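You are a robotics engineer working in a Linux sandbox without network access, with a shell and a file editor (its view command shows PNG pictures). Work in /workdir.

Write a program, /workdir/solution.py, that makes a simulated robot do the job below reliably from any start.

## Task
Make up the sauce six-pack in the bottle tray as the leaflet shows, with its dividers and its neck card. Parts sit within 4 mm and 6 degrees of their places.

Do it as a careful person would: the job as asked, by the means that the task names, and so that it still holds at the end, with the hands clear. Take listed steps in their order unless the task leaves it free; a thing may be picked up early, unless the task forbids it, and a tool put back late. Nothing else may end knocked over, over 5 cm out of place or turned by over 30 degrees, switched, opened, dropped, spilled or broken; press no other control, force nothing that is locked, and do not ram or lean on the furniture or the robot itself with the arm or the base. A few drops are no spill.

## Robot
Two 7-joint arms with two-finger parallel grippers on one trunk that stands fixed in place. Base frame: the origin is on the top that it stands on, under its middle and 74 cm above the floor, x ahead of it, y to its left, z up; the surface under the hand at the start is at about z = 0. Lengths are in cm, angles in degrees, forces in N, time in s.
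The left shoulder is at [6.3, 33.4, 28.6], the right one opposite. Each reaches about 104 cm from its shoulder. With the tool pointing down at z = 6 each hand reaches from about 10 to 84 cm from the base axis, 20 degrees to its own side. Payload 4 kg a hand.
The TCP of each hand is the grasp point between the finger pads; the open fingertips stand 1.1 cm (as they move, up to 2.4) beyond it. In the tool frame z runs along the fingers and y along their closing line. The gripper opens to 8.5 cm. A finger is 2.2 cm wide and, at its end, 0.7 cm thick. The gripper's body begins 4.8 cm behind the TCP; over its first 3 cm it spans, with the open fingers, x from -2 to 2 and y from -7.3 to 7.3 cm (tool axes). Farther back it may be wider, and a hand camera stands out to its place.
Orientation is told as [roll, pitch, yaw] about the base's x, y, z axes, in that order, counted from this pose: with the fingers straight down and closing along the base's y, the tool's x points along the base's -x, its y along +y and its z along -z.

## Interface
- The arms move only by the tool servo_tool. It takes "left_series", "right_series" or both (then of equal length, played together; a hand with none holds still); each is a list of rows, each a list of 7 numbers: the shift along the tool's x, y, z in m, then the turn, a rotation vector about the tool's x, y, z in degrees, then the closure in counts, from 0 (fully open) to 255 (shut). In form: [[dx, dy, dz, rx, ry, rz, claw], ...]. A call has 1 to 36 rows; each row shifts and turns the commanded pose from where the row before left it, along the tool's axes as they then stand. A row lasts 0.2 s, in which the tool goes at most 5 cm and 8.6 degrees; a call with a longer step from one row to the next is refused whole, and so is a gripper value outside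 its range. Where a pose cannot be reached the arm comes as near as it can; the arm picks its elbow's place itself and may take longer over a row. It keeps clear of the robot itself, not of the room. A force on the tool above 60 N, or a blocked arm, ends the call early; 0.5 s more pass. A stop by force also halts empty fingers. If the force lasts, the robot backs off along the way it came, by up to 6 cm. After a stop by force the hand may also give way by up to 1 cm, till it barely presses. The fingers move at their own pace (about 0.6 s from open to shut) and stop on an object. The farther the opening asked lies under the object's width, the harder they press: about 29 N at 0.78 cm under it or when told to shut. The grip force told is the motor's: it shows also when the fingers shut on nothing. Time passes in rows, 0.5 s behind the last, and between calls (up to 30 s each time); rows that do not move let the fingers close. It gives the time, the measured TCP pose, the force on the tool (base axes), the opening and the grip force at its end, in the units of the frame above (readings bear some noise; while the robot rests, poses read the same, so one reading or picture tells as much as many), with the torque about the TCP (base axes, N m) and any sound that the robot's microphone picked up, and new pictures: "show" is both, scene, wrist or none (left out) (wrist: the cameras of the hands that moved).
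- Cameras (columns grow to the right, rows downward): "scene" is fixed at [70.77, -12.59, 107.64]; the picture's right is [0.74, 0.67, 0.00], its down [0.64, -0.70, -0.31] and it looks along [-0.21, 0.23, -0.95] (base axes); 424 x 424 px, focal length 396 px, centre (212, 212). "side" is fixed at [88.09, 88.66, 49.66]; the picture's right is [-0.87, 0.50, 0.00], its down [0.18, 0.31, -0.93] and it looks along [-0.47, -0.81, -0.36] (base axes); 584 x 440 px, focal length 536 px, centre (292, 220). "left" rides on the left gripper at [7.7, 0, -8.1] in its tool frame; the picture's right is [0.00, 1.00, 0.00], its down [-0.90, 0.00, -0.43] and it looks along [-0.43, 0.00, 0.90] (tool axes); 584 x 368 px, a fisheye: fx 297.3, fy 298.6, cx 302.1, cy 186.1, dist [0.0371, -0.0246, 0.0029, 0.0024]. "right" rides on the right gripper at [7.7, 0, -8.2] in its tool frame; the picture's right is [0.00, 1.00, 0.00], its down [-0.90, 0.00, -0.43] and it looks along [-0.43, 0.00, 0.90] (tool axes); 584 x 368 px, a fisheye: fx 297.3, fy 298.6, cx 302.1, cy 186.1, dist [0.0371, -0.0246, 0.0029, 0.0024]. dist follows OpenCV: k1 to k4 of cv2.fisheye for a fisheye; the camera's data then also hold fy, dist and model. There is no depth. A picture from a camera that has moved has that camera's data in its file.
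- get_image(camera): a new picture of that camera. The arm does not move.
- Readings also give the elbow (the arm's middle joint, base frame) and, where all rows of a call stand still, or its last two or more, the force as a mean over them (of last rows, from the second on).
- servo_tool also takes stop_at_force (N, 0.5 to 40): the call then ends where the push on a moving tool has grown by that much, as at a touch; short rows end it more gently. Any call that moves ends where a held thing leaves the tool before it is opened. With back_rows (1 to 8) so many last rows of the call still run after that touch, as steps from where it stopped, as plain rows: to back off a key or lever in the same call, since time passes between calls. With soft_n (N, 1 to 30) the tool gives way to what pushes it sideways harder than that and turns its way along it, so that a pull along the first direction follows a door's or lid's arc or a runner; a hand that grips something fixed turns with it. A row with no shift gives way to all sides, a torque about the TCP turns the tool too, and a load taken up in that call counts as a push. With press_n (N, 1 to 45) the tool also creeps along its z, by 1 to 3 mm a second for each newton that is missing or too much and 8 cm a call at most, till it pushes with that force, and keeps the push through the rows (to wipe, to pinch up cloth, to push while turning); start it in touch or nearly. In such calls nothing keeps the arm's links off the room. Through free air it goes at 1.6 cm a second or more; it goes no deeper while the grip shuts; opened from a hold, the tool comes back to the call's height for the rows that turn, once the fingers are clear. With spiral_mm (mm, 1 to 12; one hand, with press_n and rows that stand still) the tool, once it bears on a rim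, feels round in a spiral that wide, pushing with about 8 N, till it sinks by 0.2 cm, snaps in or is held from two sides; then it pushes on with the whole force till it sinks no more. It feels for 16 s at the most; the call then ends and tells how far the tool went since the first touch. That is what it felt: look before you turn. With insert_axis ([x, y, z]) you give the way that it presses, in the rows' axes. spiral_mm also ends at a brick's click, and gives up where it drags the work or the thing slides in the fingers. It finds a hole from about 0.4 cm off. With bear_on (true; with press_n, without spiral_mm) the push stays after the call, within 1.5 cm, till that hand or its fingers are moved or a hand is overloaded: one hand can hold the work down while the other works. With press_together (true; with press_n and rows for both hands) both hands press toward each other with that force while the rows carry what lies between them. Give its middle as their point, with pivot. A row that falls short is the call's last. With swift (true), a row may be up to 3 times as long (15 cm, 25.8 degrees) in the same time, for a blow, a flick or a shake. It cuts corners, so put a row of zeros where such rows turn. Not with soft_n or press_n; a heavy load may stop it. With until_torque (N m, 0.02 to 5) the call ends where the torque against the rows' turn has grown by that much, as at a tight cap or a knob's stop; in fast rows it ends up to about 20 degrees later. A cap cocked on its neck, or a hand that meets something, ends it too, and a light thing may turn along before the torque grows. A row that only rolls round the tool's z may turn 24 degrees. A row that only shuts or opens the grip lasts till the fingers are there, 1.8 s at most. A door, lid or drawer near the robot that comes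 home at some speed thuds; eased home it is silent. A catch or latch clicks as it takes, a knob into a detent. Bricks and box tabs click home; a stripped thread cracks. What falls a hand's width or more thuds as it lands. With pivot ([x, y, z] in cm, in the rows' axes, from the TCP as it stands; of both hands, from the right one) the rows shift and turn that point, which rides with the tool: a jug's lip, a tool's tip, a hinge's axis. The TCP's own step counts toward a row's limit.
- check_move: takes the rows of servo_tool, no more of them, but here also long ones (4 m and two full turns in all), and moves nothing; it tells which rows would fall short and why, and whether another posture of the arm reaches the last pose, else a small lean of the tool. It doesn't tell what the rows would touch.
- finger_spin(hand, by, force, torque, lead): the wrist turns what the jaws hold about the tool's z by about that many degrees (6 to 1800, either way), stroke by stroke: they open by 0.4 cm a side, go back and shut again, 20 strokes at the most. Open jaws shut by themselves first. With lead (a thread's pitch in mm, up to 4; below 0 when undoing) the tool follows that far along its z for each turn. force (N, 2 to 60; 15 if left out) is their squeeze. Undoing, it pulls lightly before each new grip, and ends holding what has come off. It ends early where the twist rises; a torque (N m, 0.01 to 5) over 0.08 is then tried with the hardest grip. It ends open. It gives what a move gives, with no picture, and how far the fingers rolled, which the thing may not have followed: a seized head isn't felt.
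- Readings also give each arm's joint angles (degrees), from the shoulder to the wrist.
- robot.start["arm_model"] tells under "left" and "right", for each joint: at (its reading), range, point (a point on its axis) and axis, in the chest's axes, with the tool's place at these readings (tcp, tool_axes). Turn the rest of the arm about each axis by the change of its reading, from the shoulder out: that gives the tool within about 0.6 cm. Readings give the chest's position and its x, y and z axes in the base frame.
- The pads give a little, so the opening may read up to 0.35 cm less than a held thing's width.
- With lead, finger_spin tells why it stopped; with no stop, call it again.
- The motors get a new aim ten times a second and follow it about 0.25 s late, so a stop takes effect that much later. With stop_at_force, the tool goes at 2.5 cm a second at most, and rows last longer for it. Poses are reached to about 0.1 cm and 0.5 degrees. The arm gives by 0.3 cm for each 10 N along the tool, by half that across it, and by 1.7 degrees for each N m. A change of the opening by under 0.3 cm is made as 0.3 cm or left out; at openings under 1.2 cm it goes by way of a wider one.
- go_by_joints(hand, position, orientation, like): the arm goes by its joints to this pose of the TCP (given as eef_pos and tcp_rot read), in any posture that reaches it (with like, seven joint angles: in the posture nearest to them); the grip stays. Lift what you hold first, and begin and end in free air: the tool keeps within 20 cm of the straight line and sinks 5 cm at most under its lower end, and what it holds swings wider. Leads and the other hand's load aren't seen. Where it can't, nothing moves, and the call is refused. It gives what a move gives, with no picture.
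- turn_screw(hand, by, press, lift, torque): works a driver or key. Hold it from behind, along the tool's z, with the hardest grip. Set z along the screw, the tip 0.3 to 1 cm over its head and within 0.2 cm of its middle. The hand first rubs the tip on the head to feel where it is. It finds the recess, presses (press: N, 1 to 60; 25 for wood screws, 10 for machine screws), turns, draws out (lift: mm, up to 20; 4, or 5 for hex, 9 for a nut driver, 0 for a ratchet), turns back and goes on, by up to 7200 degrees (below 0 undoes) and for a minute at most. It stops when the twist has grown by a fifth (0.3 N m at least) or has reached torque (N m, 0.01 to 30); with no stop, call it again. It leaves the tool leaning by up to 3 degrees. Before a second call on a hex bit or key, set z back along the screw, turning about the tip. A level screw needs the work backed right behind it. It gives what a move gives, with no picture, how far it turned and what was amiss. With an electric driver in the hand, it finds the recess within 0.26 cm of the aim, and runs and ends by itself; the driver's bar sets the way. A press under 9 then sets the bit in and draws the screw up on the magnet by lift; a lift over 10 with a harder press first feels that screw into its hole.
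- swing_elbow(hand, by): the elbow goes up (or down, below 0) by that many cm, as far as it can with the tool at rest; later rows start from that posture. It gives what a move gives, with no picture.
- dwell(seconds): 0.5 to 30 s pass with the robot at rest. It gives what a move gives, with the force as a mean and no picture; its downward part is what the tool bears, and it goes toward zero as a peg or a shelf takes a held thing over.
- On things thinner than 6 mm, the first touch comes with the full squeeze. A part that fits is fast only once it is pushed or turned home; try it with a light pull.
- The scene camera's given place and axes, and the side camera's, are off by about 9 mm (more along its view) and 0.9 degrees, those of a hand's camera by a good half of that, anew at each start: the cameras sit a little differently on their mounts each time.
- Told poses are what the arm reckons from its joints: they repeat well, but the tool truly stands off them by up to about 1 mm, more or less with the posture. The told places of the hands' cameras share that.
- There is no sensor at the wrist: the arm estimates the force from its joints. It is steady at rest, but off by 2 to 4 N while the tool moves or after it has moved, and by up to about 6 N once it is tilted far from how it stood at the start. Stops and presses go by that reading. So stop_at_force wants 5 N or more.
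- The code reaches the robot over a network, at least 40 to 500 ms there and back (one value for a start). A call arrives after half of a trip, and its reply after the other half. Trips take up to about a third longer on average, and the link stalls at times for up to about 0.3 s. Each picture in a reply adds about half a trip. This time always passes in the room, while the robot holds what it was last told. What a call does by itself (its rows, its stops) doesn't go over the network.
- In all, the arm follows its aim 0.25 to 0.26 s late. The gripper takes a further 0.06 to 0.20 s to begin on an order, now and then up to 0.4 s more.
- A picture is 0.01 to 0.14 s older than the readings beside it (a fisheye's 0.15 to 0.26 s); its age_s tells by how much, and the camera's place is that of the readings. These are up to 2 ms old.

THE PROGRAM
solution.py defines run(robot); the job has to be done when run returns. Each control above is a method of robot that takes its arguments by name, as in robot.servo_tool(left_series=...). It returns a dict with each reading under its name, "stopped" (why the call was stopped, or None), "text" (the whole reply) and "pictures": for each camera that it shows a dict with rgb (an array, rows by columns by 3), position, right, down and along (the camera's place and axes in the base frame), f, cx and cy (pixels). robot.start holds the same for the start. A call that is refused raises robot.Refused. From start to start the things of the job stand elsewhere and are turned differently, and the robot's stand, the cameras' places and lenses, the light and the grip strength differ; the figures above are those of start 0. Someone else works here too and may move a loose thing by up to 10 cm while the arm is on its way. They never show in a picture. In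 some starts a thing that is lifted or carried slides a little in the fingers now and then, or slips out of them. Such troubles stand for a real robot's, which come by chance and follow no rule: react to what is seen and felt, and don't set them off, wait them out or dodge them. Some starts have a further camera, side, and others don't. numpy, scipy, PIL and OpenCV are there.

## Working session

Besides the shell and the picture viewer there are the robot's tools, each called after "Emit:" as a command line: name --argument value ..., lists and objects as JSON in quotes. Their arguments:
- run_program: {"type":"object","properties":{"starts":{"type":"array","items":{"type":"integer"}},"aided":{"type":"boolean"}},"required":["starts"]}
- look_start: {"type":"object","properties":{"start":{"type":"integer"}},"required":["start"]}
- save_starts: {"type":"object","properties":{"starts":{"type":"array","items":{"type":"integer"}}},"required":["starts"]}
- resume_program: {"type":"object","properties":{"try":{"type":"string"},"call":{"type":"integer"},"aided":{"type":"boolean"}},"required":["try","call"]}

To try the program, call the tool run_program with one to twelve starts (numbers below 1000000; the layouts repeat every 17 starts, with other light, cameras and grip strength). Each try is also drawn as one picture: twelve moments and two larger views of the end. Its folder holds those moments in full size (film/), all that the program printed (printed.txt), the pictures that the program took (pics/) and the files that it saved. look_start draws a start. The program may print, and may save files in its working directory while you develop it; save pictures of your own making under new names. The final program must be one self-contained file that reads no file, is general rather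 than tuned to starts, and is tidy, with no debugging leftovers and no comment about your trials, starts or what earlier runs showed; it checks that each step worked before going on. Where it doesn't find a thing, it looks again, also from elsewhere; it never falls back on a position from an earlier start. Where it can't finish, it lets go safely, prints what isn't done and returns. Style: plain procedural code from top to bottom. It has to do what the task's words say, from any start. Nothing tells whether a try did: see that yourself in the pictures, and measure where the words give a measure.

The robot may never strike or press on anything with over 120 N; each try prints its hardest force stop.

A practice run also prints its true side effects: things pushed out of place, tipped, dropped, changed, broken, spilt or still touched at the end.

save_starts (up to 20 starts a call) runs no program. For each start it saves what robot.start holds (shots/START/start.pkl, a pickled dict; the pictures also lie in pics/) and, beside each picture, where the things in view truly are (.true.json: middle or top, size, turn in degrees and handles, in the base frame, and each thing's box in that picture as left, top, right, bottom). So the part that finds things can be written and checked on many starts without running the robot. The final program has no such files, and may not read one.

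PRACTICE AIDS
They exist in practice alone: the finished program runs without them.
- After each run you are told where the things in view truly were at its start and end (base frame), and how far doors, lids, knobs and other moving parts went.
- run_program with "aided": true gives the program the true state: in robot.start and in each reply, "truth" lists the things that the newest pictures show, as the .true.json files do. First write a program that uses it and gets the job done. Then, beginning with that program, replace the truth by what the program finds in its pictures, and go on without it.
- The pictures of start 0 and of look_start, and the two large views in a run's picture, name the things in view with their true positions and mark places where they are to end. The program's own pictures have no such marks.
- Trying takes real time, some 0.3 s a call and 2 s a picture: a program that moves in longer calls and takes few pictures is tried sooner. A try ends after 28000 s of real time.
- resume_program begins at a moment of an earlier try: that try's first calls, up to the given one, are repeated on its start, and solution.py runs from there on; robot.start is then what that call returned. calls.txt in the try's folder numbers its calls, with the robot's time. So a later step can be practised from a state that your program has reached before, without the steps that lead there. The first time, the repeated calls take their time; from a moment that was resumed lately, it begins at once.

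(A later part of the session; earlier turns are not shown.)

```bash
cd /workdir && cat src/45_find.py src/50_job.py
```

```text
# ---------------------------------------------------------------- finding things

SURVEYS = [{"left": [(52, 48), (15, 52)], "right": [(50, 12), (20, 12), (50, -25), (18, -25)]},
           {"right": [(35, -50), (65, -5), (-3, -17)], "left": [(35, 30), (65, 28), (-3, 17), (30, 68)]}]
UNSURVEYED = [solid(frame(), (-200, 200), (-200, 200), (0, 28))]
IN_RACK = doubt(1, 0.2, 0, 3, 0, 0.7)
IN_TRAY = doubt(0.15, 0.15, 0, 0, 0, 0.5)


def doubt_of(kind, T):
    """How a thing at a pose may be off: only along the table where it rests on that, else in any way."""
    level = inv(T) @ frame(*carry(T, middle_of(kind)))
    if kind in DIVIDER_HALF and lean_of(T) < 0.1:
        return doubt(1, 0.5, 0, 3, 0, 2)
    if min(lean_of(T), abs(lean_of(T) - 90)) < 0.1:
        return doubt(2, 2, 0, 0, 0, 10, about=level)
    return doubt(0.7, 0.7, 0.7, 6, 6, 6, about=level)


def scenes(job, views, *left_out):
    """The views, set against all things whose places are known."""
    things = [thing for thing in job["things"] if not thing["lost"] and not any(thing is t for t in left_out)]
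    return [in_scene(view, things, job["edge"]) for view in views]


def fitted(views, kind, pose, spread=None, reaches=(18, 12, 7, 4, 2)):
    """A thing fitted to the pictures from a rough pose, with the count and share of its outline that agrees."""
    thing = {"kind": kind, "pose": pose, "lost": False}
    fit(views, [thing], [doubt_of(kind, pose) if spread is None else spread], reaches)
    return thing, *agreement(views, thing)


def straightened(T):
    """A divider that leans a little is taken as upright, through the middle of its top."""
    top = carry(T, (0, 0, DIVIDER_HEIGHT - 1.1))
    return frame(*top[:2], T[2, 3], yaw_of(T)) if lean_of(T) < 7 and abs(T[2, 0]) < 0.03 else T


def fixed_views(job):
    return [look(job, camera) for camera in job["mounts"] if camera not in HANDS]


def survey_views(job, targets):
    """Views from high above the table, ending with both arms at rest."""
    views = []
    for hand in targets:
        for x, y in targets[hand]:
            views += look_round(job, hand, (x, y, 0), (52,), 1, UNSURVEYED, leans=(10, 0, -10, 20))
        go(job, hand, rest_posture(job, hand), UNSURVEYED)
    return views + fixed_views(job)


def vacant(job, space):
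    """The columns of a space that are over the table and hold no known thing."""
    spots = space["cells"][:, :, 0] + (0, 0, 0.3)
    corners = [np.concatenate(SHAPES[thing["kind"]]) for thing in job["things"]]
    taken = [solid(thing["pose"], *zip(c.min(0), c.max(0))) for thing, c in zip(job["things"], corners)]
    return (inside_edge(job["edge"], spots) > 0) & (distance_to(taken + job["fixed"], spots, table=False) > 0.5)


def find_standing(job, views, space, kind, count, least):
    """Add the things of a kind that stand on the table. Returns whether there are enough of them."""
    yaws = [0] if kind in COLOURS else range(0, 180, 6)
    found = search(space, kind, [frame(yaw=yaw) for yaw in yaws], count, vacant(job, space))
    fits = [fitted(views, kind, pose) for score, pose in found if score > least]
    things = [thing for thing, agreeing, _ in fits if agreeing > 10]
    job["things"] += things
    return len(things) == count


def find_leaflet(job, views, space):
    """The leaflet's stand looks much the same from behind, so several guesses are tried on its edges."""
    guesses, allowed = [], vacant(job, space)
    for first in range(0, 360, 30):
        guesses += search(space, "leaflet", [frame(yaw=first + yaw) for yaw in range(0, 30, 6)], 2, allowed)
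    facing = [(score, pose) for score, pose in guesses if carry(inv(pose), job["tray"]["pose"][:3, 3])[1] < 0]
    fits = [fitted(views, "leaflet", pose, doubt(4, 4, 0, 0, 0, 10), (24, 12, 5, 2))
            for _, pose in sorted(facing, key=lambda guess: -guess[0])[:6]]
    fits = [entry for entry in fits if entry[1] > 40 and entry[2] > 0.5]
    if fits:
        job["things"].append(max(fits, key=lambda entry: entry[1])[0])
    return bool(fits)


def grooves(job):
    return [job["rack"]["pose"] @ frame(0, y, RACK_FLOOR) for y in RACK_GROOVES]


def find_dividers(job, views):
    """Tell which groove of the rack holds the long divider."""
    fits = [{kind: fitted(views, kind, groove, IN_RACK, (4, 2)) for kind in DIVIDER_HALF} for groove in grooves(job)]
    longest = max(fits, key=lambda groove: np.prod(groove["long"][1:]) - np.prod(groove["short"][1:]))
    found = [groove["long" if groove is longest else "short"] for groove in fits]
    job["things"] += [{**thing, "pose": upright(thing["pose"], RACK_FLOOR)} for thing, _, _ in found]
    return all(share > 0.3 for _, _, share in found)


def find_things(job, views):
    """List what stands on the table. Returns the kinds of things that are missing."""
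    job["things"] = []
    job["edge"] = table_edge_in(views)
    if not find_standing(job, views, tally(scenes(job, views), ROOM[0], (*ROOM[1][:2], 9)), "tray", 1, 0.35):
        return ["tray"]
    job["tray"] = job["things"][-1]
    job["tray_views"] = list(views)
    fit_cameras(job, (14, 8, 4, 2))
    space = tally(scenes(job, views, job["tray"]), *ROOM)
    missing = [] if find_leaflet(job, views, space) else ["leaflet"]
    missing += [] if find_standing(job, views, space, "card", 1, 0.4) else ["card"]
    against_the_rest = scenes(job, views)
    missing += [colour for colour in COLOURS if not find_standing(job, against_the_rest, space, colour, 2, 0.22)]
    if not find_standing(job, views, space, "rack", 1, 0.13):
        return missing + ["rack"]
    job["rack"] = job["things"][-1]
    return missing + ([] if find_dividers(job, views) else ["short"])


def fit_cameras(job, reaches):
    """Find out how the cameras sit on their mounts, from all views of the tray."""
    tray = job["tray"]
    fit(job["tray_views"], [tray], [doubt_of("tray", tray["pose"])], reaches, list(job["mounts"].values()))


def survey(job):
    """Look over the table until everything is found, then at the tray from close by with each hand."""
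    views = [view_of(job, camera, picture) for camera, picture in job["robot"].start["pictures"].items()]
    for hand in HANDS:
        if job["aim"][hand][2, 3] < 33:
            slide_to(job, hand, raised(job["aim"][hand], 33 - job["aim"][hand][2, 3]))
    for targets in SURVEYS:
        views += survey_views(job, targets)
        missing = find_things(job, views)
        if not missing:
            break
    if missing:
        raise Trouble("not found: " + ", ".join(NAMES[kind] for kind in missing))
    for hand in sorted(HANDS, key=lambda hand: -norm(job["arms"][hand]["point"][0] - centre_of(job["rack"]))):
        make_way(job, hand)
        job["tray_views"] += look_round(job, hand, centre_of(job["tray"]), (26, 32, 40), 4, solids_except(job))
    fit_cameras(job, (8, 4, 2, 2))
    if agreement(job["tray_views"], job["tray"])[1] < 0.5:
        raise Trouble("the tray does not look as it should")


# ---------------------------------------------------------------- finding things again

def is_gone(job, thing, views):
    """Whether pictures show the background where a thing should be. In the tray a divider is partly as brown as it."""
    support, against = evidence(scenes(job, views, thing), thing)
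    if thing["kind"] in DIVIDER_HALF and is_seated(job, thing):
        return against > 6 + 2 * support
    return against > 2 + (0.03 if thing["kind"] == "tray" else 0.4) * support


def movables(job):
    return loose_parts(job) + [thing for thing in job["things"] if thing["kind"] == "leaflet"]


def fittings(job):
    """The tray and, until bottles hide them, the dividers in it."""
    seated = [thing for thing in job["things"] if is_seated(job, thing)]
    return [job["tray"]] + (seated if all(thing["kind"] in DIVIDER_HALF for thing in seated) else [])


def notice_moved(job, views, things):
    """Mark those of some things as lost that are gone from their places. Returns whether anything is lost."""
    for thing in things:
        thing["lost"] = thing["lost"] or is_gone(job, thing, views)
    return any(thing["lost"] for thing in job["things"])


def refit(job, thing, views, reaches):
    """Bring a thing's pose up to date. Returns whether its outline is there."""
    found, agreeing, share = fitted(scenes(job, views, thing), thing["kind"], thing["pose"], reaches=reaches)
    if agreeing < 12 or share < 0.45:
        return False
    thing["pose"] = straightened(found["pose"]) if thing["kind"] in DIVIDER_HALF else found["pose"]
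    return True


def guesses_for(job, thing, space):
    """Poses in which a lost thing may be, each with its doubt, if not the usual one, and its credit."""
    kind = thing["kind"]
    seats = [place for other, place in places(job) if other == kind or {kind, other} <= set(COLOURS)]
    guesses = [(place, IN_TRAY, 1.0) for place in seats]
    families = [[frame(yaw=yaw) for yaw in range(0, 1 if kind in COLOURS else 360, 6)]]
    if kind in COLOURS or kind in DIVIDER_HALF:
        families.append([lying(kind, yaw) for yaw in range(0, 360, 6)])
    if kind in DIVIDER_HALF:
        guesses += [(groove, IN_RACK, 1.0) for groove in grooves(job)]
    poses = [(pose, 0.97) for rests in families for _, pose in search(space, kind, rests, 2)]
    if kind != "leaflet":
        poses += [(pose, 0.88) for seed in range(3) for _, pose in search_freely(space, kind, seed)]
    guesses += [(pose, None, credit) for pose, credit in poses]
    if kind in DIVIDER_HALF:
        upside_down = frame(z=DIVIDER_HEIGHT, roll=180)
        guesses += [(pose @ upside_down, None, credit) for pose, credit in poses if lean_of(pose) > 1]
    return guesses


def locate(job, thing, views, low, high):
    """Search a box for a lost thing, by what the known things leave unexplained. Returns whether it is found."""
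    kind, views = thing["kind"], scenes(job, views)
    best = 0
    for pose, spread, credit in guesses_for(job, thing, tally(views, low, high)):
        if evidence(views, {"kind": kind, "pose": pose})[0] < 3:
            continue
        found, agreeing, share = fitted(views, kind, pose, spread, (12, 7, 4, 2))
        support, against = evidence(views, found)
        shaded = kind in DIVIDER_HALF and spread is IN_TRAY
        worth = credit * (support - (1.5 if shaded else 3) * against) * (1 + share)
        if worth > max(best, 8) and agreeing > 15 and share > (0.25 if shaded else 0.4):
            best = worth
            thing.update(found, pose=straightened(found["pose"]) if kind in DIVIDER_HALF else found["pose"])
    return best > 0


def views_near(job, target):
    """Views of a spot from all sides, by the working hand or else by the other."""
    views = []
    for hand in (job["busy"], other_hand(job["busy"])):
        if len(views) < 3:
            make_way(job, hand)
            views += look_round(job, hand, target, (38, 46), 4, solids_except(job), leans=(-12, 0, 15))
    return views + fixed_views(job)


def find_again(job, thing):
    """Look for a lost thing near its last place, then all over the table, and see what it has pushed."""
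    near = centre_of(thing) * (1, 1, 0)
    views = views_near(job, near + (0, 0, 3))
    for other in movables(job):
        if not other["lost"] and not is_gone(job, other, views):
            refit(job, other, views, (8, 4, 2))
    notice_moved(job, views, movables(job) + fittings(job))
    reach = 40 if thing["kind"] == "leaflet" else 28
    if not locate(job, thing, views, near - (reach, reach, 0), near + (reach, reach, reach)):
        go(job, job["busy"], rest_posture(job, job["busy"]), solids_except(job))
        views += survey_views(job, SURVEYS[0])
        notice_moved(job, views, movables(job))
        if not locate(job, thing, views, *ROOM):
            raise Trouble(f"the {NAMES[thing['kind']]} is not to be found")
    thing["just found"] = True


# ---------------------------------------------------------------- taking and placing

# Where to try next when a part meets a rim: shifts along and across the pads.
FEELS = [(0, 0), (0.25, 0), (-0.25, 0), (0, 0.2), (0, -0.2), (0.5, 0), (-0.5, 0)]
# How far a part may have slid down in the fingers. A stop higher above its place than that is a rim.
SLIDE = {"long": 1.3, "short": 1.3, "card": 1.3, **dict.fromkeys(COLOURS, 2.6)}
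# The fingertips reach this much deeper for a divider that they take edge to edge, so as not to pass over it.
EDGE_DIP = 0.4
IN_LINE = 0.15


def holds(job, plan):
    return abs(opening_of(job, plan["hand"]) - plan["grip"]["width"] + 0.05) < 0.2 + 0.08 * plan["grip"]["width"]


def check_hold(job, plan):
    if not holds(job, plan):
        raise Trouble(f"the {NAMES[plan['part']['kind']]} is not in the hand")


def approach(job, plan):
    """Go above a part and look at it. Returns whether all is where the plan has it."""
    part, hand = plan["part"], plan["hand"]
    before = part["pose"]
    make_way(job, hand)
    set_grip(job, hand, plan["grip"]["around"])
    go(job, hand, plan["take"]["q"], solids_except(job))
    views = [look(job, hand)]
    if notice_moved(job, views + fixed_views(job), movables(job)):
        return False
    just_found = part.pop("just found", False)
    if part["kind"] in DIVIDER_HALF or not stands(part) or not refit(job, part, views, (14, 7, 3, 2)):
        views += look_aside(job, hand)
        go(job, hand, plan["take"]["q"], solids_except(job))
        part["lost"] = not refit(job, part, views, (14, 7, 3, 2)) and not just_found
    corners = outline_points(part["kind"])
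    return not part["lost"] and norm(carry(part["pose"], corners) - carry(before, corners)).max() < 0.7


def take(job, plan, lift=LIFT):
    """Close the hand on a part, get it from the other hand if that holds it, and lift it straight up."""
    part, hand = plan["part"], plan["hand"]
    plan["from"] = part["pose"]
    goal = tool_at(part["pose"], plan["take"])
    if not slide_to(job, hand, backed(goal, LIFT)):
        slide_to(job, hand, backed(goal, -EDGE_DIP * (plan["grip"]["width"] == DIVIDER_HEIGHT)), stop_at_force=12)
    if norm((tool_pose(job, hand) - goal)[:3, 3]) > 0.7:
        part["lost"] = True
        slide_to(job, hand, backed(goal, LIFT))
        raise Trouble(f"the hand met something on its way to the {NAMES[part['kind']]}")
    set_grip(job, hand, 0)
    job["held"][hand] = plan
    check_hold(job, plan)
    giver = other_hand(hand)
    if giver in job["held"]:
        set_grip(job, giver, job["held"].pop(giver)["grip"]["around"])
        slide_to(job, giver, job["aim"][giver] @ frame(z=-5))
        make_way(job, hand)
    stopped = slide_to(job, hand, raised(goal, lift), 2.0)
    check_hold(job, plan)
    if stopped and tool_pose(job, hand)[2, 3] < goal[2, 3] + lift / 2:
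        slide_to(job, hand, goal, stop_at_force=10)
        let_go(job, plan, part["pose"])
        part["lost"] = True
        raise Trouble(f"the {NAMES[part['kind']]} does not come free")


def aim_at_tray(job, plan):
    """The tool pose that puts the held part in its place, after a last look from above it."""
    part, hand = plan["part"], plan["hand"]
    views = [look(job, hand)]
    if notice_moved(job, views, fittings(job)):
        raise Trouble("the tray is not as it was left")
    if plan["grip"]["width"] == PLY < opening_of(job, hand):
        raise Trouble(f"the {NAMES[part['kind']]} hangs askew in the fingers")
    tray, _, share = fitted(views, "tray", job["tray"]["pose"], doubt(0.1, 0.1, 0, 0, 0, 0.2), (4, 2))
    place = tray["pose"] @ inv(job["tray"]["pose"]) @ plan["place"] if share > 0.5 else plan["place"]
    grip = plan["grip"]["tool"]
    if part["kind"] == "card":
        tool, slid = tool_pose(job, hand), doubt(0.3, 0.1, 0.4, 0.5, 4, 0.5, about=grip)
        card, _, share = fitted(scenes(job, views, part), "card", tool @ inv(grip), slid, (14, 7, 3, 2))
        grip = inv(card["pose"]) @ tool if share > 0.5 else grip
    return place @ plan["put"]["turn"] @ grip


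def lower(job, plan, goal, feels):
    """Bring the held part down to a tool pose. Where it meets a rim, lift it a little and try beside that.

    Returns whether it got down.
    """
    hand = plan["hand"]
    height = LIFT
    for along, across in feels:
        side = goal[:3, 1]
        beside = frame(*(along * np.cross(side, (0, 0, 1)) + across * side)) @ goal
        slide_to(job, hand, backed(beside, height), 1.0)
        slide_to(job, hand, beside, stop_at_force=10)
        check_hold(job, plan)
        height = tool_pose(job, hand)[2, 3] - goal[2, 3]
        if height < SLIDE[plan["part"]["kind"]]:
            return True
        height += 0.8
        slide_to(job, hand, backed(beside, height))
    return False


def let_go(job, plan, pose):
    hand = plan["hand"]
    set_grip(job, hand, plan["grip"]["release"])
    del job["held"][hand]
    plan["part"]["pose"] = pose
    slide_to(job, hand, backed(job["aim"][hand], LIFT))


def sits_right(job, part, hand):
    """Whether the hand's camera shows a part that was just put into the tray."""
    views = look_aside(job, hand) if part["kind"] in DIVIDER_HALF else []
    support, against = evidence(scenes(job, views or [look(job, hand)], part), part)
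    return support > 1 and against < 0.5 + 0.3 * support


def transfer(job, plan):
    """Take a part and bring it where the plan wants it: to the tray, to a free spot or to the other hand."""
    part, hand, onward = plan["part"], plan["hand"], plan["onward"]
    take(job, plan)
    go(job, hand, plan["put"]["q"], solids_except(job, part), **burden(plan))
    check_hold(job, plan)
    if onward:
        part["pose"] = plan["place"]
        set_grip(job, onward["hand"], onward["grip"]["around"])
        go(job, onward["hand"], onward["take"]["q"], solids_except(job))
        check_hold(job, plan)
        transfer(job, onward)
        return
    final = is_seated(job, {**part, "pose": plan["place"]})
    goal = aim_at_tray(job, plan) if final else tool_at(plan["place"], plan["put"])
    if not lower(job, plan, goal, FEELS if final else FEELS[:1]):
        slide_to(job, hand, backed(goal, LIFT))
        raise Trouble(f"the {NAMES[part['kind']]} does not go down into its place")
    let_go(job, plan, plan["place"])
    part["lost"] = final and not sits_right(job, part, hand)


def drag(job, plan):
    """Slide a lying part over the table with the fingertips."""
    part, hand = plan["part"], plan["hand"]
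    job["drags"] -= 1
    goal = tool_at(drag_frame(part), plan["take"])
    slide_to(job, hand, backed(goal, LIFT))
    slide_to(job, hand, backed(goal, -1), 1.0, stop_at_force=6)
    if tool_pose(job, hand)[2, 3] < goal[2, 3] + 0.7:
        slide_to(job, hand, frame(*plan["shift"]) @ job["aim"][hand], 0.4, press_n=8)
        part["pose"] = dragged(job, part, plan["shift"])
    slide_to(job, hand, backed(job["aim"][hand], LIFT))
    part["lost"] = True


def views_of_pack(job, count):
    return look_round(job, job["busy"], centre_of(job["tray"]) + (0, 0, 7), (24, 30, 36), count, solids_except(job))


def stray_bottle(job):
    """The bottle that stands farthest out of line with the others, its place and how far it is off."""
    seated = [(thing, place) for kind, place in places(job) for thing in job["things"]
              if kind in COLOURS and sits_at(thing, kind, place)]
    seen = [{**thing, "pose": place} for thing, place in seated]
    fit(scenes(job, views_of_pack(job, 3)), seen, [doubt(0.2, 0.2, 0, 0, 0, 0)] * len(seen), (6, 3, 2, 2))
    offsets = np.array([thing["pose"][:3, 3] - place[:3, 3] for thing, (_, place) in zip(seen, seated)])
    offsets -= offsets.mean(0)
    worst = np.argmax(norm(offsets))
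    return *seated[worst], offsets[worst]


def even_out(job):
    """Shift the most stray bottle, as the neck card only sinks fully on bottles in line. Returns whether they were."""
    bottle, place, offset = stray_bottle(job)
    ways = sum(ways_to_take(job, bottle).values(), []) if norm(offset) > IN_LINE else []
    if not ways:
        return True
    way = min(ways, key=lambda way: way["cost"] + (way["hand"] != job["busy"])
              + 25 * abs(tool_at(bottle["pose"], way)[:3, 1] @ offset))
    plan = {"part": bottle, "hand": way["hand"], "grip": way["grip"], "take": way, "place": place}
    if approach(job, plan):
        take(job, plan, 0.4)
        goal = frame(*-offset) @ tool_at(bottle["pose"], way)
        slide_to(job, plan["hand"], backed(goal, 0.4))
        slide_to(job, plan["hand"], goal)
        let_go(job, plan, place)
    return False


def put_aside(job, plan):
    """Set a held part down on a free spot, or else where it came from."""
    part, hand = plan["part"], plan["hand"]
    spots = [spot @ frame(yaw=yaw) for spot in free_spots(job, part) for yaw in (0, 60, 120)]
    ways = ((way, spot) for spot in spots for way in options(job, hand, part, spot, [plan["grip"]], "release"))
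    way, pose = min(itertools.islice(ways, 40), key=lambda entry: entry[0]["cost"],
                    default=(plan["take"], plan["from"]))
    make_way(job, hand)
    go(job, hand, way["q"], solids_except(job, part), burden(plan)["load"])
    lower(job, plan, tool_at(pose, way), FEELS[:1])
    let_go(job, plan, pose)


def rise_clear(job, hand):
    """Raise an empty hand until it is above everything near it."""
    room = surroundings(job, hand, opening_of(job, hand), solids_except(job))
    q, goal = joints(job, hand)[None], job["aim"][hand]
    for _ in range(15):
        higher, reached = track(room["arm"], q, raised(goal, 2)[None])
        gap = ball_room(room["solids"], placed_balls(goal[None], room["balls"]))[0]
        if gap > 2 or not reached[0] or joint_room(room["arm"], higher).min() < 0.03:
            break
        q, goal = higher, raised(goal, 2)
    slide_to(job, hand, goal)


def free_hands(job):
    """After trouble: open the hands that have lost their part, and set down what is still held."""
    job["reading"] = job["robot"].dwell(seconds=0.5)
    for hand, plan in sorted(job["held"].items(), key=lambda entry: holds(job, entry[1])):
        if holds(job, plan):
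            put_aside(job, plan)
        else:
            plan["part"]["pose"] = tool_pose(job, hand) @ inv(plan["grip"]["tool"])
            del job["held"][hand]
            set_grip(job, hand, plan["grip"]["around"])
            slide_to(job, hand, backed(job["aim"][hand], 4))
        plan["part"]["lost"] = True


def pack_is_whole(job):
    """Look the finished pack over. Parts that are not in their places are marked as lost."""
    in_sight = [thing for thing in job["things"] if thing["kind"] in ("tray", *COLOURS, "card")]
    return not notice_moved(job, views_of_pack(job, 2), in_sight)


def work_on(job):
    """Do the next thing that needs doing. Returns whether the pack is finished."""
    lost = [thing for thing in job["things"] if thing["lost"]]
    if job["held"]:
        free_hands(job)
    elif job["tray"]["lost"]:
        raise Trouble("the tray is out of its frame")
    elif lost:
        for hand in HANDS:
            rise_clear(job, hand)
        find_again(job, lost[0])
    elif job["evenings"] and [kind for kind, _ in open_steps(job)] == ["card"]:
        job["evenings"] -= 1
        if even_out(job):
            job["evenings"] = 0
    elif open_steps(job):
        plan = plan_step(job, *open_steps(job)[0])
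        if approach(job, plan):
            (transfer if plan["put"] else drag)(job, plan)
    else:
        return pack_is_whole(job)
    return False


def make_up(job):
    """Work until the pack is finished, or until the same step has gone wrong too often."""
    troubles = []
    for _ in range(150):
        try:
            if work_on(job):
                return
        except Trouble as trouble:
            print(f"Trouble: {trouble}.")
            troubles.append((len(open_steps(job)), str(trouble)))
            if troubles.count(troubles[-1]) > (8 if job["held"] else 2):
                break


def withdraw(job):
    """Leave both hands empty and out of the way."""
    for hand in HANDS:
        if hand in job["held"]:
            slide_to(job, hand, raised(job["aim"][hand], -job["aim"][hand][2, 3]), stop_at_force=8)
            let_go(job, job["held"][hand], job["held"][hand]["from"])
        rise_clear(job, hand)
    try:
        for hand in HANDS:
            make_way(job, hand)
    except Trouble as trouble:
        print(f"Trouble: {trouble}.")


def run(robot):
    start = robot.start
    job = {"robot": robot, "reading": start, "arms": {hand: arm_model(start, hand) for hand in HANDS},
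           "claw": dict.fromkeys(HANDS, 0), "mounts": {}, "things": [], "busy": None, "held": {},
           "evenings": 5, "drags": 10}
    job["fixed"] = fixed_solids(job["arms"])
    job["aim"] = {hand: tool_pose(job, hand) for hand in HANDS}
    try:
        survey(job)
    except Trouble as trouble:
        print(f"Nothing is done: {trouble}.")
        return
    make_up(job)
    withdraw(job)
    left = ["tray"] * bool(job["tray"]["lost"]) + [NAMES[kind] for kind, _ in open_steps(job)]
    print("Not in place: " + ", ".join(left) + "." if left else "The six-pack is made up.")
```

```bash
cd /workdir && cat src/40_plan.py
```

```text
# ---------------------------------------------------------------- obstacles

def solids_of(thing):
    """The room that a thing takes up."""
    kind, T = thing["kind"], thing["pose"]
    if thing["lost"]:
        height, radius = (27, 35) if kind == "leaflet" else (14, 15)
        return [solid(upright(T, 0), (0, 0), (0, 0), (0, height), radius)]
    if kind in COLOURS:
        return [solid(T, (0, 0), (0, 0), (0, z), r) for z, r in ((8.6, BOTTLE_RADIUS), (BOTTLE_HEIGHT, CAP_RADIUS))]
    if kind in DIVIDER_HALF:
        half = DIVIDER_HALF[kind]
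        return [solid(T, (-half, half), (-0.15, 0.15), (0, DIVIDER_HEIGHT))]
    if kind == "card":
        x, y, z = NECK_CARD
        return [solid(T, (-x, x), (-y, y), (0, 0.3)), solid(T, (-5, 5), (-0.15, 0.15), (0, z))]
    if kind == "tray":
        x, y, z = TRAY
        walls = [solid(T, (-x, x), sorted((s * y, s * (y - 0.3))), (0, z)) for s in (-1, 1)]
        walls += [solid(T, sorted((s * x, s * (x - 0.3))), (-y, y), (0, z)) for s in (-1, 1)]
        x, y, z = TRAY_FRAME
        return walls + [solid(T, (-x, x), (-y, y), (0, z))]
    if kind == "rack":
        x, y, z = RACK
        return [solid(T, (-x, x), (-y, y), (0, z))]
    board = T @ LEAFLET_BOARD
    return [solid(board, (-21.6, 21.6), (-0.3, 3), (-1, 8)), solid(board, (-22, 22), (-0.7, 3), (8, 31.3)),
            solid(T, (-21.6, 21.6), (-1, 10), (0, 13)), solid(T, (-21.6, 21.6), (-9, 0), (0, 1))]


def solids_except(job, *left_out):
    return [s for thing in job["things"] if not any(thing is t for t in left_out) for s in solids_of(thing)]


def outline_points(kind):
    """Points over the outside of a part, in its frame."""
    if kind in COLOURS:
        return lathe((BOTTLE_RADIUS, 0), (BOTTLE_RADIUS, 3.8), (BOTTLE_RADIUS, 7.7), (CAP_RADIUS, BOTTLE_HEIGHT))[::3]
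    if kind == "card":
        x, y, _ = NECK_CARD
        return np.array([(a, b, 0) for a in np.linspace(-x, x, 8) for b in np.linspace(-y, y, 5)])
    half = DIVIDER_HALF[kind]
    return np.array([(a, 0, z) for a in np.linspace(-half, half, 9) for z in (0, 2.9, DIVIDER_HEIGHT)])


# ---------------------------------------------------------------- grips

LIFT = 7.5
PARTED = 3.0
LEANS = (0, -10, 10, -20, 20, -30, 30, -40, 40, -48, 48)


def stands(part):
    return lean_of(part["pose"]) < 12


def grip_at(spot, lean, widths, cost, beyond=0.9, roll=0, spin=0):
    """A tool pose in the frame of a part, with the part's width there and the openings that take and free it."""
    return {"tool": frame(*spot, roll=roll) @ frame(yaw=spin, pitch=lean) @ DOWN @ frame(z=-beyond), "cost": cost,
            **dict(zip(("width", "around", "release"), widths))}


@functools.lru_cache(None)
def usual_grips(kind):
    """The grips from above by which a part goes into the tray. The hand may lean along its pads."""
    if kind in COLOURS:
        return [grip_at((0, 0, 11.95), lean, (2.6, 5.0, 3.5), 0) for lean in LEANS]
    if kind == "card":
        return [grip_at((x, 0, NECK_CARD[2] - 0.7), lean, (PLY, 3.0, 1.2), 0.3 * abs(x), 1.2)
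                for lean in LEANS for x in (0, -2.4, 2.4)]
    return [grip_at((x, 0, DIVIDER_HEIGHT - 1.1), lean, (PLY, 2.6, 1.5), 0.3 * abs(x))
            for lean in LEANS for x in ((0, -4.8, 4.8) if kind == "long" else (-2.2, 2.2))]


@functools.lru_cache(None)
def rescue_grips(kind):
    """The grips for a part that has fallen over."""
    plate, sides = (PLY, 2.0, 2.0), (-1, 1)
    if kind in COLOURS:
        holds = [(5.8, (4.6, 7.0, 6.5), 0), (5.8, (4.6, 5.4, 5.4), 2), (2.5, (4.6, 5.6, 5.6), 3),
                 (12.0, (2.6, 3.4, 3.4), 20)]
        grips = [grip_at((0, 0, height), s * lean, widths, cost)
                 for height, widths, cost in holds for lean in (25, 45, 55, 70, 90, 115, 145) for s in sides]
    elif kind == "card":
        grips = [grip_at((x, -s * (NECK_CARD[1] - 0.2), 0.15), lean, plate, 1, 0.9, 90 * s)
                 for x in (-PITCH / 2, PITCH / 2) for s in sides for lean in (0, -30, 30)]
    else:
        body = DIVIDER_HALF[kind] - 0.9
        holds = [(7.4, 0.9, 0, 2), (7.2, 1.75, 0, 3), (6.4, 1.75, 0, 5)]
        holds += [(7.2, 1.2, s * lean, 4) for s in sides for lean in (25, 50)]
        grips = [grip_at((x, 0, DIVIDER_HEIGHT / 2), lean, (DIVIDER_HEIGHT, around, around), cost, beyond, 90 * s)
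                 for x in (0, 1.6 - body, body - 1.6) for s in sides for around, beyond, lean, cost in holds]
        grips += [grip_at((s * (body - 0.6), 0, z), s * lean, plate, 1)
                  for s in sides for z, lean in ((4.4, 65), (4.4, 90), (1.6, 90), (1.6, 125))]
        grips += [grip_at((x, 0, 0.8), lean, plate, 1) for x in (2 - body, body - 2) for lean in (150, 180, 210)]
    own = solids_of({"kind": kind, "pose": frame(), "lost": False})
    balls = [placed_balls(grip["tool"][None], hand_balls(grip["around"]))[0] for grip in grips]
    return [grip for grip, b in zip(grips, balls) if np.all(distance_to(own, b[:, :3], table=False) > b[:, 3])]


def drag_grips(part):
    """Ways to set the parted fingertips on a lying part, or on the table beside a divider to push it.

    On a divider the pads lie across its slots, in which they would wedge.
    """
    parted, tips, leans = (PARTED,) * 3, finger_reach(PARTED) + 0.2, (0, -15, 15)
    if part["kind"] in COLOURS:
        return [grip_at((0, 0, 4), s * (90 + lean), parted, 0, tips + 2.05) for s in (-1, 1) for lean in leans]
    end, side = DIVIDER_HALF[part["kind"]], DIVIDER_HEIGHT / 2
    top = centre_of(part)[2] + 0.15 + 2.2 * norm(part["pose"][:2, 1])
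    spots = [((end + gap, y, 0), spin, 0) for y in (0, -1, 1) for gap, spin in ((1.7, 0), (2.9, 90))]
    spots += [((0, side + 1.7, 0), 90, 0), ((0, side + 2.9, 0), 0, 0)]
    spots += [((x, 0, top), spin, 30) for x in (0, 2.5) for spin in (0, 50, -50)]
    return [grip_at(spot, lean, parted, cost, tips + 0.02 * abs(lean), 0, spin + half_turn)
            for spot, spin, cost in spots for lean in leans for half_turn in (0, 180)]


def drag_frame(part):
    """The frame of those grips: a bottle's own, or one on the table under the middle of a divider."""
    return part["pose"] if part["kind"] in COLOURS else frame(*centre_of(part)[:2], 0, yaw_of(part["pose"]))


def grips_for(part):
    kind = part["kind"]
    if stands(part):
        return usual_grips(kind)
    return rescue_grips(kind) + (usual_grips(kind) if kind not in COLOURS or lean_of(part["pose"]) < 45 else [])


def likenesses(kind, T):
    """The turns that leave a part at a pose looking the same. A fallen bottle's first one has y level."""
    if kind not in COLOURS:
        return [frame(), frame(yaw=180)]
    first, step = (0, 30) if lean_of(T) < 1 else (np.degrees(np.arctan2(T[2, 1], T[2, 0])), 15)
    return [frame(yaw=first + yaw) for yaw in range(0, 360, step)]


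def options(job, hand, part, T, grips, opening, height=LIFT, other=None):
    """Ways to reach a part at the pose T, each with the joint angles from which the hand goes in."""
    other = rest_posture(job, other_hand(hand)) if other is None else other
    found = []
    for width, wide in sorted({(grip["width"], grip[opening]) for grip in grips}):
        room = surroundings(job, hand, wide, solids_except(job, part), other=other)
        pairs = [(grip, turn) for turn in likenesses(part["kind"], T) for grip in grips
                 if (grip["width"], grip[opening]) == (width, wide)]
        goals = np.array([T @ turn @ grip["tool"] for grip, turn in pairs])
        shut = np.flatnonzero(ball_room(room["solids"], placed_balls(goals, hand_balls(width))) > 0)
        tilt = 180 - lean_of(goals)
        awkward = (tilt / 28) ** 2 + 0.25 * (tilt > 3) + 4 * np.abs(goals[:, 2, 1])
        q, index, cost = strokes(room, goals[shut], height)
        found += [{"hand": hand, "q": angles, "grip": pairs[i][0], "turn": pairs[i][1], "cost": c + awkward[i]}
                  for angles, i, c in zip(q, shut[index], cost)]
    return found


def tool_at(pose, way):
    return pose @ way["turn"] @ way["grip"]["tool"]


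def grips_in(ways):
    return list({id(way["grip"]): way["grip"] for way in ways}.values())


def pairings(job, part, place, takes, puts):
    """Transfers made of a way to take a part and a way to put it with the same grip, best first."""
    plans = []
    for grip in grips_in(puts):
        firsts, seconds = ([way for way in ways if way["grip"] is grip] for ways in (takes, puts))
        if not firsts:
            continue
        hand = firsts[0]["hand"]
        q, r = (np.array([way["q"] for way in ways]) for ways in (firsts, seconds))
        cost = np.add.outer(*[[way["cost"] for way in ways] for ways in (firsts, seconds)]) + grip["cost"]
        cost += 0.15 * travel(joints(job, hand), q)[:, None] + 0.4 * travel(q[:, None], r) + (hand != job["busy"])
        for i in np.argsort(cost.min(1))[:3]:
            plans.append({"part": part, "hand": hand, "grip": grip, "place": place, "cost": cost[i].min(),
                          "take": firsts[i], "put": seconds[cost[i].argmin()], "onward": None})
    return sorted(plans, key=lambda plan: plan["cost"])


def burden(plan):
    """The points of a held part in the tool frame, and the direction there that has to stay upright."""
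    into = inv(plan["grip"]["tool"])
    level = stands(plan["part"]) and lean_of(plan["place"]) < 1
    return {"load": carry(into, outline_points(plan["part"]["kind"])), "keep": into[:3, 2] if level else None}


def cheapest(plans):
    return min(filter(None, plans), key=lambda plan: plan["cost"], default=None)


def first_passable(job, plans):
    """The best of some plans that has a free way from its part to its place."""
    for plan in sorted(plans, key=lambda plan: plan["cost"])[:6]:
        hand, held = plan["hand"], burden(plan)
        room = surroundings(job, hand, plan["grip"]["width"], solids_except(job, plan["part"]), held["load"],
                            rest_posture(job, other_hand(hand)))
        if route(room, plan["take"]["q"], plan["put"]["q"], held["keep"]):
            return plan
    return None


def ways_to_take(job, part):
    return {hand: options(job, hand, part, part["pose"], grips_for(part), "around") for hand in HANDS}


def plan_direct(job, part, takes, place):
    """A transfer by one arm."""
    plans = []
    for hand in HANDS:
        puts = options(job, hand, part, place, grips_in(takes[hand]), "release")
        plans += pairings(job, part, place, takes[hand], puts)
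    return first_passable(job, plans)


def plan_handover(job, part, takes, place):
    """A transfer in which one hand holds a fallen part out, so that the other can take it by its top."""
    spots = np.array(list(itertools.product((40, 30, 50, 60), (0, -15, 15, -30, 30), (13, 20, 30, 40))), float)
    spots = spots[distance_to(solids_except(job, part), spots, table=False) > 10]
    spots = spots[np.argsort(norm((spots - (40, 0, 0)) * (1, 1, 1.5)))]
    puts = {hand: options(job, hand, part, place, usual_grips(part["kind"]), "release") for hand in HANDS}
    givers = [hand for hand in HANDS if takes[hand] and puts[other_hand(hand)]]
    for spot, yaw, giver in itertools.product(spots[:30], (0, 40, -40), givers):
        taker = other_hand(giver)
        pose = frame(*spot, yaw, roll=45 if giver == "left" else -45)
        offers = options(job, giver, part, pose, grips_in(takes[giver]), "around", 0)
        for plan in pairings(job, part, pose, takes[giver], offers)[:8:2]:
            catches = options(job, taker, part, pose, grips_in(puts[taker]), "around", other=plan["put"]["q"])
            onward = pairings(job, part, place, [way for way in catches if way["cost"] < 9], puts[taker])
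            if onward and first_passable(job, [plan]) and first_passable(job, onward):
                return {**plan, "onward": first_passable(job, onward)}
    return None


def free_spots(job, part):
    """Bare places on the table where a part can be set down, the handiest first."""
    spots = np.array([(x, y, 1.0) for x in range(0, 80, 5) for y in range(-60, 61, 5)])
    gaps = distance_to(solids_except(job, part) + job["fixed"], spots, table=False)
    reach = norm(outline_points(part["kind"])[:, :2]).max()
    good = (gaps > max(reach + 2, 7)) & (inside_edge(job["edge"], spots) > reach + 3)
    cost = norm(spots - centre_of(part)) + 0.5 * norm(spots - job["tray"]["pose"][:3, 3]) - 4 * np.minimum(gaps, 14)
    chosen = []
    for spot in spots[good][np.argsort(cost[good])]:
        if all(norm(spot - other) > 9 for other in chosen):
            chosen.append(spot)
    return [frame(x, y, 0, yaw_of(job["tray"]["pose"])) for x, y, _ in chosen]


def lying(kind, yaw):
    """The pose of a bottle or divider that lies on the table with its middle over the origin."""
    attitude = frame(z=BOTTLE_RADIUS, pitch=-90) if kind in COLOURS else frame(z=0.15, roll=90)
    return frame(yaw=yaw) @ attitude @ frame(*-middle_of(kind))


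def detours_for(job, part, takes, place, detours):
    """Transfers to free spots from which a part gets on to its place."""
    kind, pose = part["kind"], part["pose"]
    spots = free_spots(job, part)[:10]
    rests = [(spot, 0) for spot in spots if kind not in DIVIDER_HALF or stands(part)]
    if detours > 1 and kind != "card" and not stands(part):
        rests += [(spot @ lying(kind, yaw), int(kind in COLOURS)) for spot in spots[:5] for yaw in (0, 90, 180, 270)]
    for rest, further in rests:
        plan = plan_direct(job, part, takes, rest)
        part["pose"] = rest
        rest_of_way = plan and plan_for(job, part, place, further)
        part["pose"] = pose
        if rest_of_way:
            yield {**plan, "cost": plan["cost"] + rest_of_way["cost"] + 2}


def plan_for(job, part, place, detours=2):
    """The next transfer on a part's way to a place: straight there, by both hands or by way of a free spot."""
    takes = ways_to_take(job, part)
    if not any(takes.values()):
        return None
    plan = plan_direct(job, part, takes, place)
    if not plan and part["kind"] not in COLOURS and not stands(part):
        plan = plan_handover(job, part, takes, place)
    if detours and (not plan or plan["cost"] > 20):
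        plan = cheapest([plan, *itertools.islice(detours_for(job, part, takes, place, detours), 2 * detours - 1)])
    return plan


def plan_clearing(job, part):
    """A transfer that moves away a loose part which keeps the hands from another."""
    neighbours = [thing for thing in loose_parts(job) if thing is not part and thing["kind"] not in DIVIDER_HALF]
    for neighbour in sorted(neighbours, key=lambda thing: norm(centre_of(thing) - centre_of(part))):
        takes = ways_to_take(job, neighbour) if norm(centre_of(neighbour) - centre_of(part)) < 16 else None
        for spot in free_spots(job, neighbour)[:10] if takes else []:
            plan = norm(spot[:3, 3] - centre_of(part)) > 20 and plan_direct(job, neighbour, takes, spot)
            if plan:
                return plan
    return None


def drag_shifts(job, part):
    """The shifts over the table that are open to a lying part, and how much room it gains with each."""
    yaws = yaw_of(drag_frame(part)) + np.arange(0, 360, 10)
    shifts = np.array([length * frame(yaw=yaw)[:3, 0] for length in (3, 6, 10, 16) for yaw in yaws])
    points = shifts[:, None, None] * np.linspace(0, 1, 11)[:, None, None]
    points = points + carry(part["pose"], outline_points(part["kind"]))
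    gaps = distance_to(solids_except(job, part) + job["fixed"], points, table=False)
    freedom = np.minimum(gaps, 5).mean(2) + np.minimum(gaps, 3).min(2)
    good = gaps.min((1, 2)) > min(gaps[0, 0].min(), 0.5) - (0.1 if part["kind"] in COLOURS else 0.4)
    good &= inside_edge(job["edge"], points[:, -1]).min(1) > 2
    return list(zip(shifts[good], (freedom[:, -1] - freedom[:, 0] - 0.05 * norm(shifts))[good]))


def drags_for(job, part):
    """The slides over the table that a hand can give a lying part, the most useful first."""
    T, shifts, plans = drag_frame(part), drag_shifts(job, part), []
    for hand in HANDS:
        ways = options(job, hand, part, T, drag_grips(part), "around")
        if not ways:
            continue
        room = surroundings(job, hand, PARTED, solids_except(job, part), other=rest_posture(job, other_hand(hand)))
        starts, goals = np.array([way["q"] for way in ways]), np.array([tool_at(T, way) for way in ways])
        costs = np.array([way["cost"] + way["grip"]["cost"] for way in ways])
        inward = (centre_of(part) - goals[:, :3, 3] - finger_reach(PARTED) * goals[:, :3, 2]) * (1, 1, 0)
        for shift, gain in shifts:
            suited = np.flatnonzero((norm(inward) < 3.5) | (inward @ shift > 0.95 * norm(inward) * norm(shift)))
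            suited = suited[np.argsort(costs[suited])[:40]]
            q, cost = starts[suited], costs[suited]
            for share in np.linspace(0, 1, 6) if len(suited) else []:
                q, reached = track(room["arm"], q, frame(*share * shift) @ goals[suited])
                cost[~reached | (clearance(room, q) < 0.1) | (joint_room(room["arm"], q).min(1) < 0.05)] = np.inf
            if np.isfinite(cost).any():
                way = ways[suited[cost.argmin()]]
                plans.append({"part": part, "hand": hand, "grip": way["grip"], "take": way, "put": None,
                              "shift": shift, "gain": gain, "cost": 0.03 * cost.min() - gain})
    return sorted(plans, key=lambda plan: plan["cost"])


def dragged(job, part, shift):
    """The pose of a part after a slide. A divider falls flat where there is room for that."""
    if part["kind"] in DIVIDER_HALF:
        flat = frame(*shift) @ drag_frame(part) @ lying(part["kind"], 0)
        if distance_to(solids_except(job, part), carry(flat, outline_points(part["kind"])), table=False).min() > 0:
            return flat
    return frame(*shift) @ part["pose"]


def plan_drag(job, part):
    """A slide that brings a lying part to where it can be gripped, or at least into the open."""
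    if part["kind"] == "card" or stands(part) or centre_of(part)[2] > 3.2 or not job["drags"]:
        return None
    plans, pose = drags_for(job, part), part["pose"]
    for plan in plans[:80]:
        part["pose"] = dragged(job, part, plan["shift"])
        takes = sum(ways_to_take(job, part).values(), [])
        part["pose"] = pose
        if sum(way["cost"] + way["grip"]["cost"] < 10 for way in takes) > 3:
            return plan
    return next((plan for plan in plans if plan["gain"] > 0.1), None)


def places(job):
    return [(kind, job["tray"]["pose"] @ frame(*offset)) for kind, offset in STEPS]


def sits_at(thing, kind, place):
    off = inv(place) @ thing["pose"]
    square = lean_of(off) < 6 and (kind in COLOURS or abs(off[1, 0]) < 0.1)
    return thing["kind"] == kind and not thing["lost"] and norm(off[:3, 3]) < 0.55 and square


def open_steps(job):
    return [step for step in places(job) if not any(sits_at(thing, *step) for thing in job["things"])]


def is_seated(job, thing):
    return any(sits_at(thing, *step) for step in places(job))


def loose_parts(job):
    return [thing for thing in job["things"]
            if thing["kind"] not in ("tray", "rack", "leaflet") and not is_seated(job, thing)]


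def plan_step(job, kind, place):
    """The next transfer toward a step of the leaflet. What has fallen on the tray or over comes first."""
    parts = [part for part in loose_parts(job) if part["kind"] == kind]
    into_tray = inv(job["tray"]["pose"])
    on_tray = [part for part in parts if np.all(np.abs(carry(into_tray, centre_of(part))[:2]) < TRAY[:2])]
    fallen = [part for part in parts if not stands(part)]
    for group in [on_tray] if on_tray else [fallen, [part for part in parts if stands(part)]]:
        plan = cheapest(plan_for(job, part, place) for part in group)
        if not plan or plan["cost"] > 28:
            plan = next(filter(None, (plan_drag(job, part) for part in group)), plan)
        if plan:
            return plan
    for part in on_tray or parts:
        plan = plan_clearing(job, part)
        if plan:
            return plan
    for part in parts:
        part["lost"] = True
    raise Trouble(f"no arm can bring the {NAMES[kind]} to its place")


# ---------------------------------------------------------------- going and looking

CAMERA = frame(7.7, 0, -8.15)
CAMERA_SIGHT = frame(pitch=-16.5)[:3, 2]


def way_to(job, hand, q, solids, load=None, keep=None):
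    return route(surroundings(job, hand, opening_of(job, hand), solids, load), joints(job, hand), q, keep)


def go(job, hand, q, solids, load=None, keep=None):
    """Bring an arm to a posture through free air."""
    for _ in range(2):
        way = way_to(job, hand, q, solids, load, keep)
        if way is None:
            raise Trouble(f"the {hand} arm finds no free way")
        stopped = follow(job, hand, way)
        if stopped != "another posture":
            break
    if stopped:
        raise Trouble(f"the {hand} arm did not arrive ({stopped})")


def make_way(job, hand):
    """Put the other arm to rest, so that this one can work. If this one is in its way, it goes to rest first."""
    other, solids = other_hand(hand), solids_except(job)
    rest = rest_posture(job, other)
    if np.abs(joints(job, other) - rest).max() > np.radians(15):
        if hand not in job["held"] and not way_to(job, other, rest, solids):
            go(job, hand, rest_posture(job, hand), solids)
        go(job, other, rest, solids)
    job["busy"] = hand


def robot_balls(job, camera):
    """Balls round all of the robot that a camera may see."""
    balls = [(0, 0, 1.5, 7), (0, 0, 7, 7), *[(-0.22 * z, 0, 11 + z, 6) for z in range(0, 72, 6)]]
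    for hand, arm in job["arms"].items():
        tool, points, _ = forward(arm, joints(job, hand)[None])
        fingers = [(0, s * (opening_of(job, hand) / 2 + 0.5), z, 1.6) for s in (-1, 1) for z in (1, -1, -3)]
        body = [(0, 0, -z, r) for z, r in ((3, 8), (12, 10), (22, 5), (31, 5.5))]
        balls += [*[(*arm["point"][0, :2], z, 5.5) for z in (4, 11, 18)], *link_balls(points)[0],
                  *placed_balls(tool, np.array(fingers if hand == camera else body, float))[0]]
    return balls


def view_of(job, camera, picture):
    return make_view(picture, job["mounts"].setdefault(camera, np.zeros(6)), robot_balls(job, camera))


def look(job, camera):
    if camera in HANDS:
        time.sleep(PICTURE_AGE)
    return view_of(job, camera, job["robot"].get_image(camera=camera)["pictures"][camera])


def look_round(job, hand, target, distances, count, solids, leans=(0, 15, -15)):
    """Views of a target through a hand's camera, from as different sides as the arm reaches."""
    goals, costs = [], []
    for distance, yaw, lean in itertools.product(distances, range(0, 360, 30), leans):
        goals.append(frame(*target, yaw, lean) @ DOWN @ frame(*(-distance * CAMERA_SIGHT)) @ inv(CAMERA))
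        costs.append(((lean - leans[0]) / 20) ** 2 + abs(distance - distances[0]) / 8)
    q, index, cost = strokes(surroundings(job, hand, opening_of(job, hand), solids), goals, 0, least=1.5)
    cost, sides = cost + np.array(costs)[index], np.array(goals)[index, :3, 0]
    views = []
    for _ in range(count + 2 if len(q) else 0):
        i = np.argmin(cost + 0.5 * travel(joints(job, hand), q))
        cost += 3 * np.maximum(sides @ sides[i], 0) ** 2
        if way_to(job, hand, q[i], solids):
            go(job, hand, q[i], solids)
            views.append(look(job, hand))
        if len(views) == count:
            break
    return views


def look_aside(job, hand):
    """A view from beside the hand's place, where the faces of a divider under it show. The hand stays there."""
    solids = solids_except(job)
    room = surroundings(job, hand, opening_of(job, hand), solids)
    goals = np.array([raised(job["aim"][hand] @ frame(y=y), z) for z in (2, 6, 11) for y in (9, -9, 6, -6)])
    q, reached = track(room["arm"], np.tile(joints(job, hand), (len(goals), 1)), goals, 6)
    for posture in q[reached & (joint_room(room["arm"], q).min(1) > 0.05) & (clearance(room, q) > 1.5)]:
        if way_to(job, hand, posture, solids):
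            go(job, hand, posture, solids)
            return [look(job, hand)]
    return []
```

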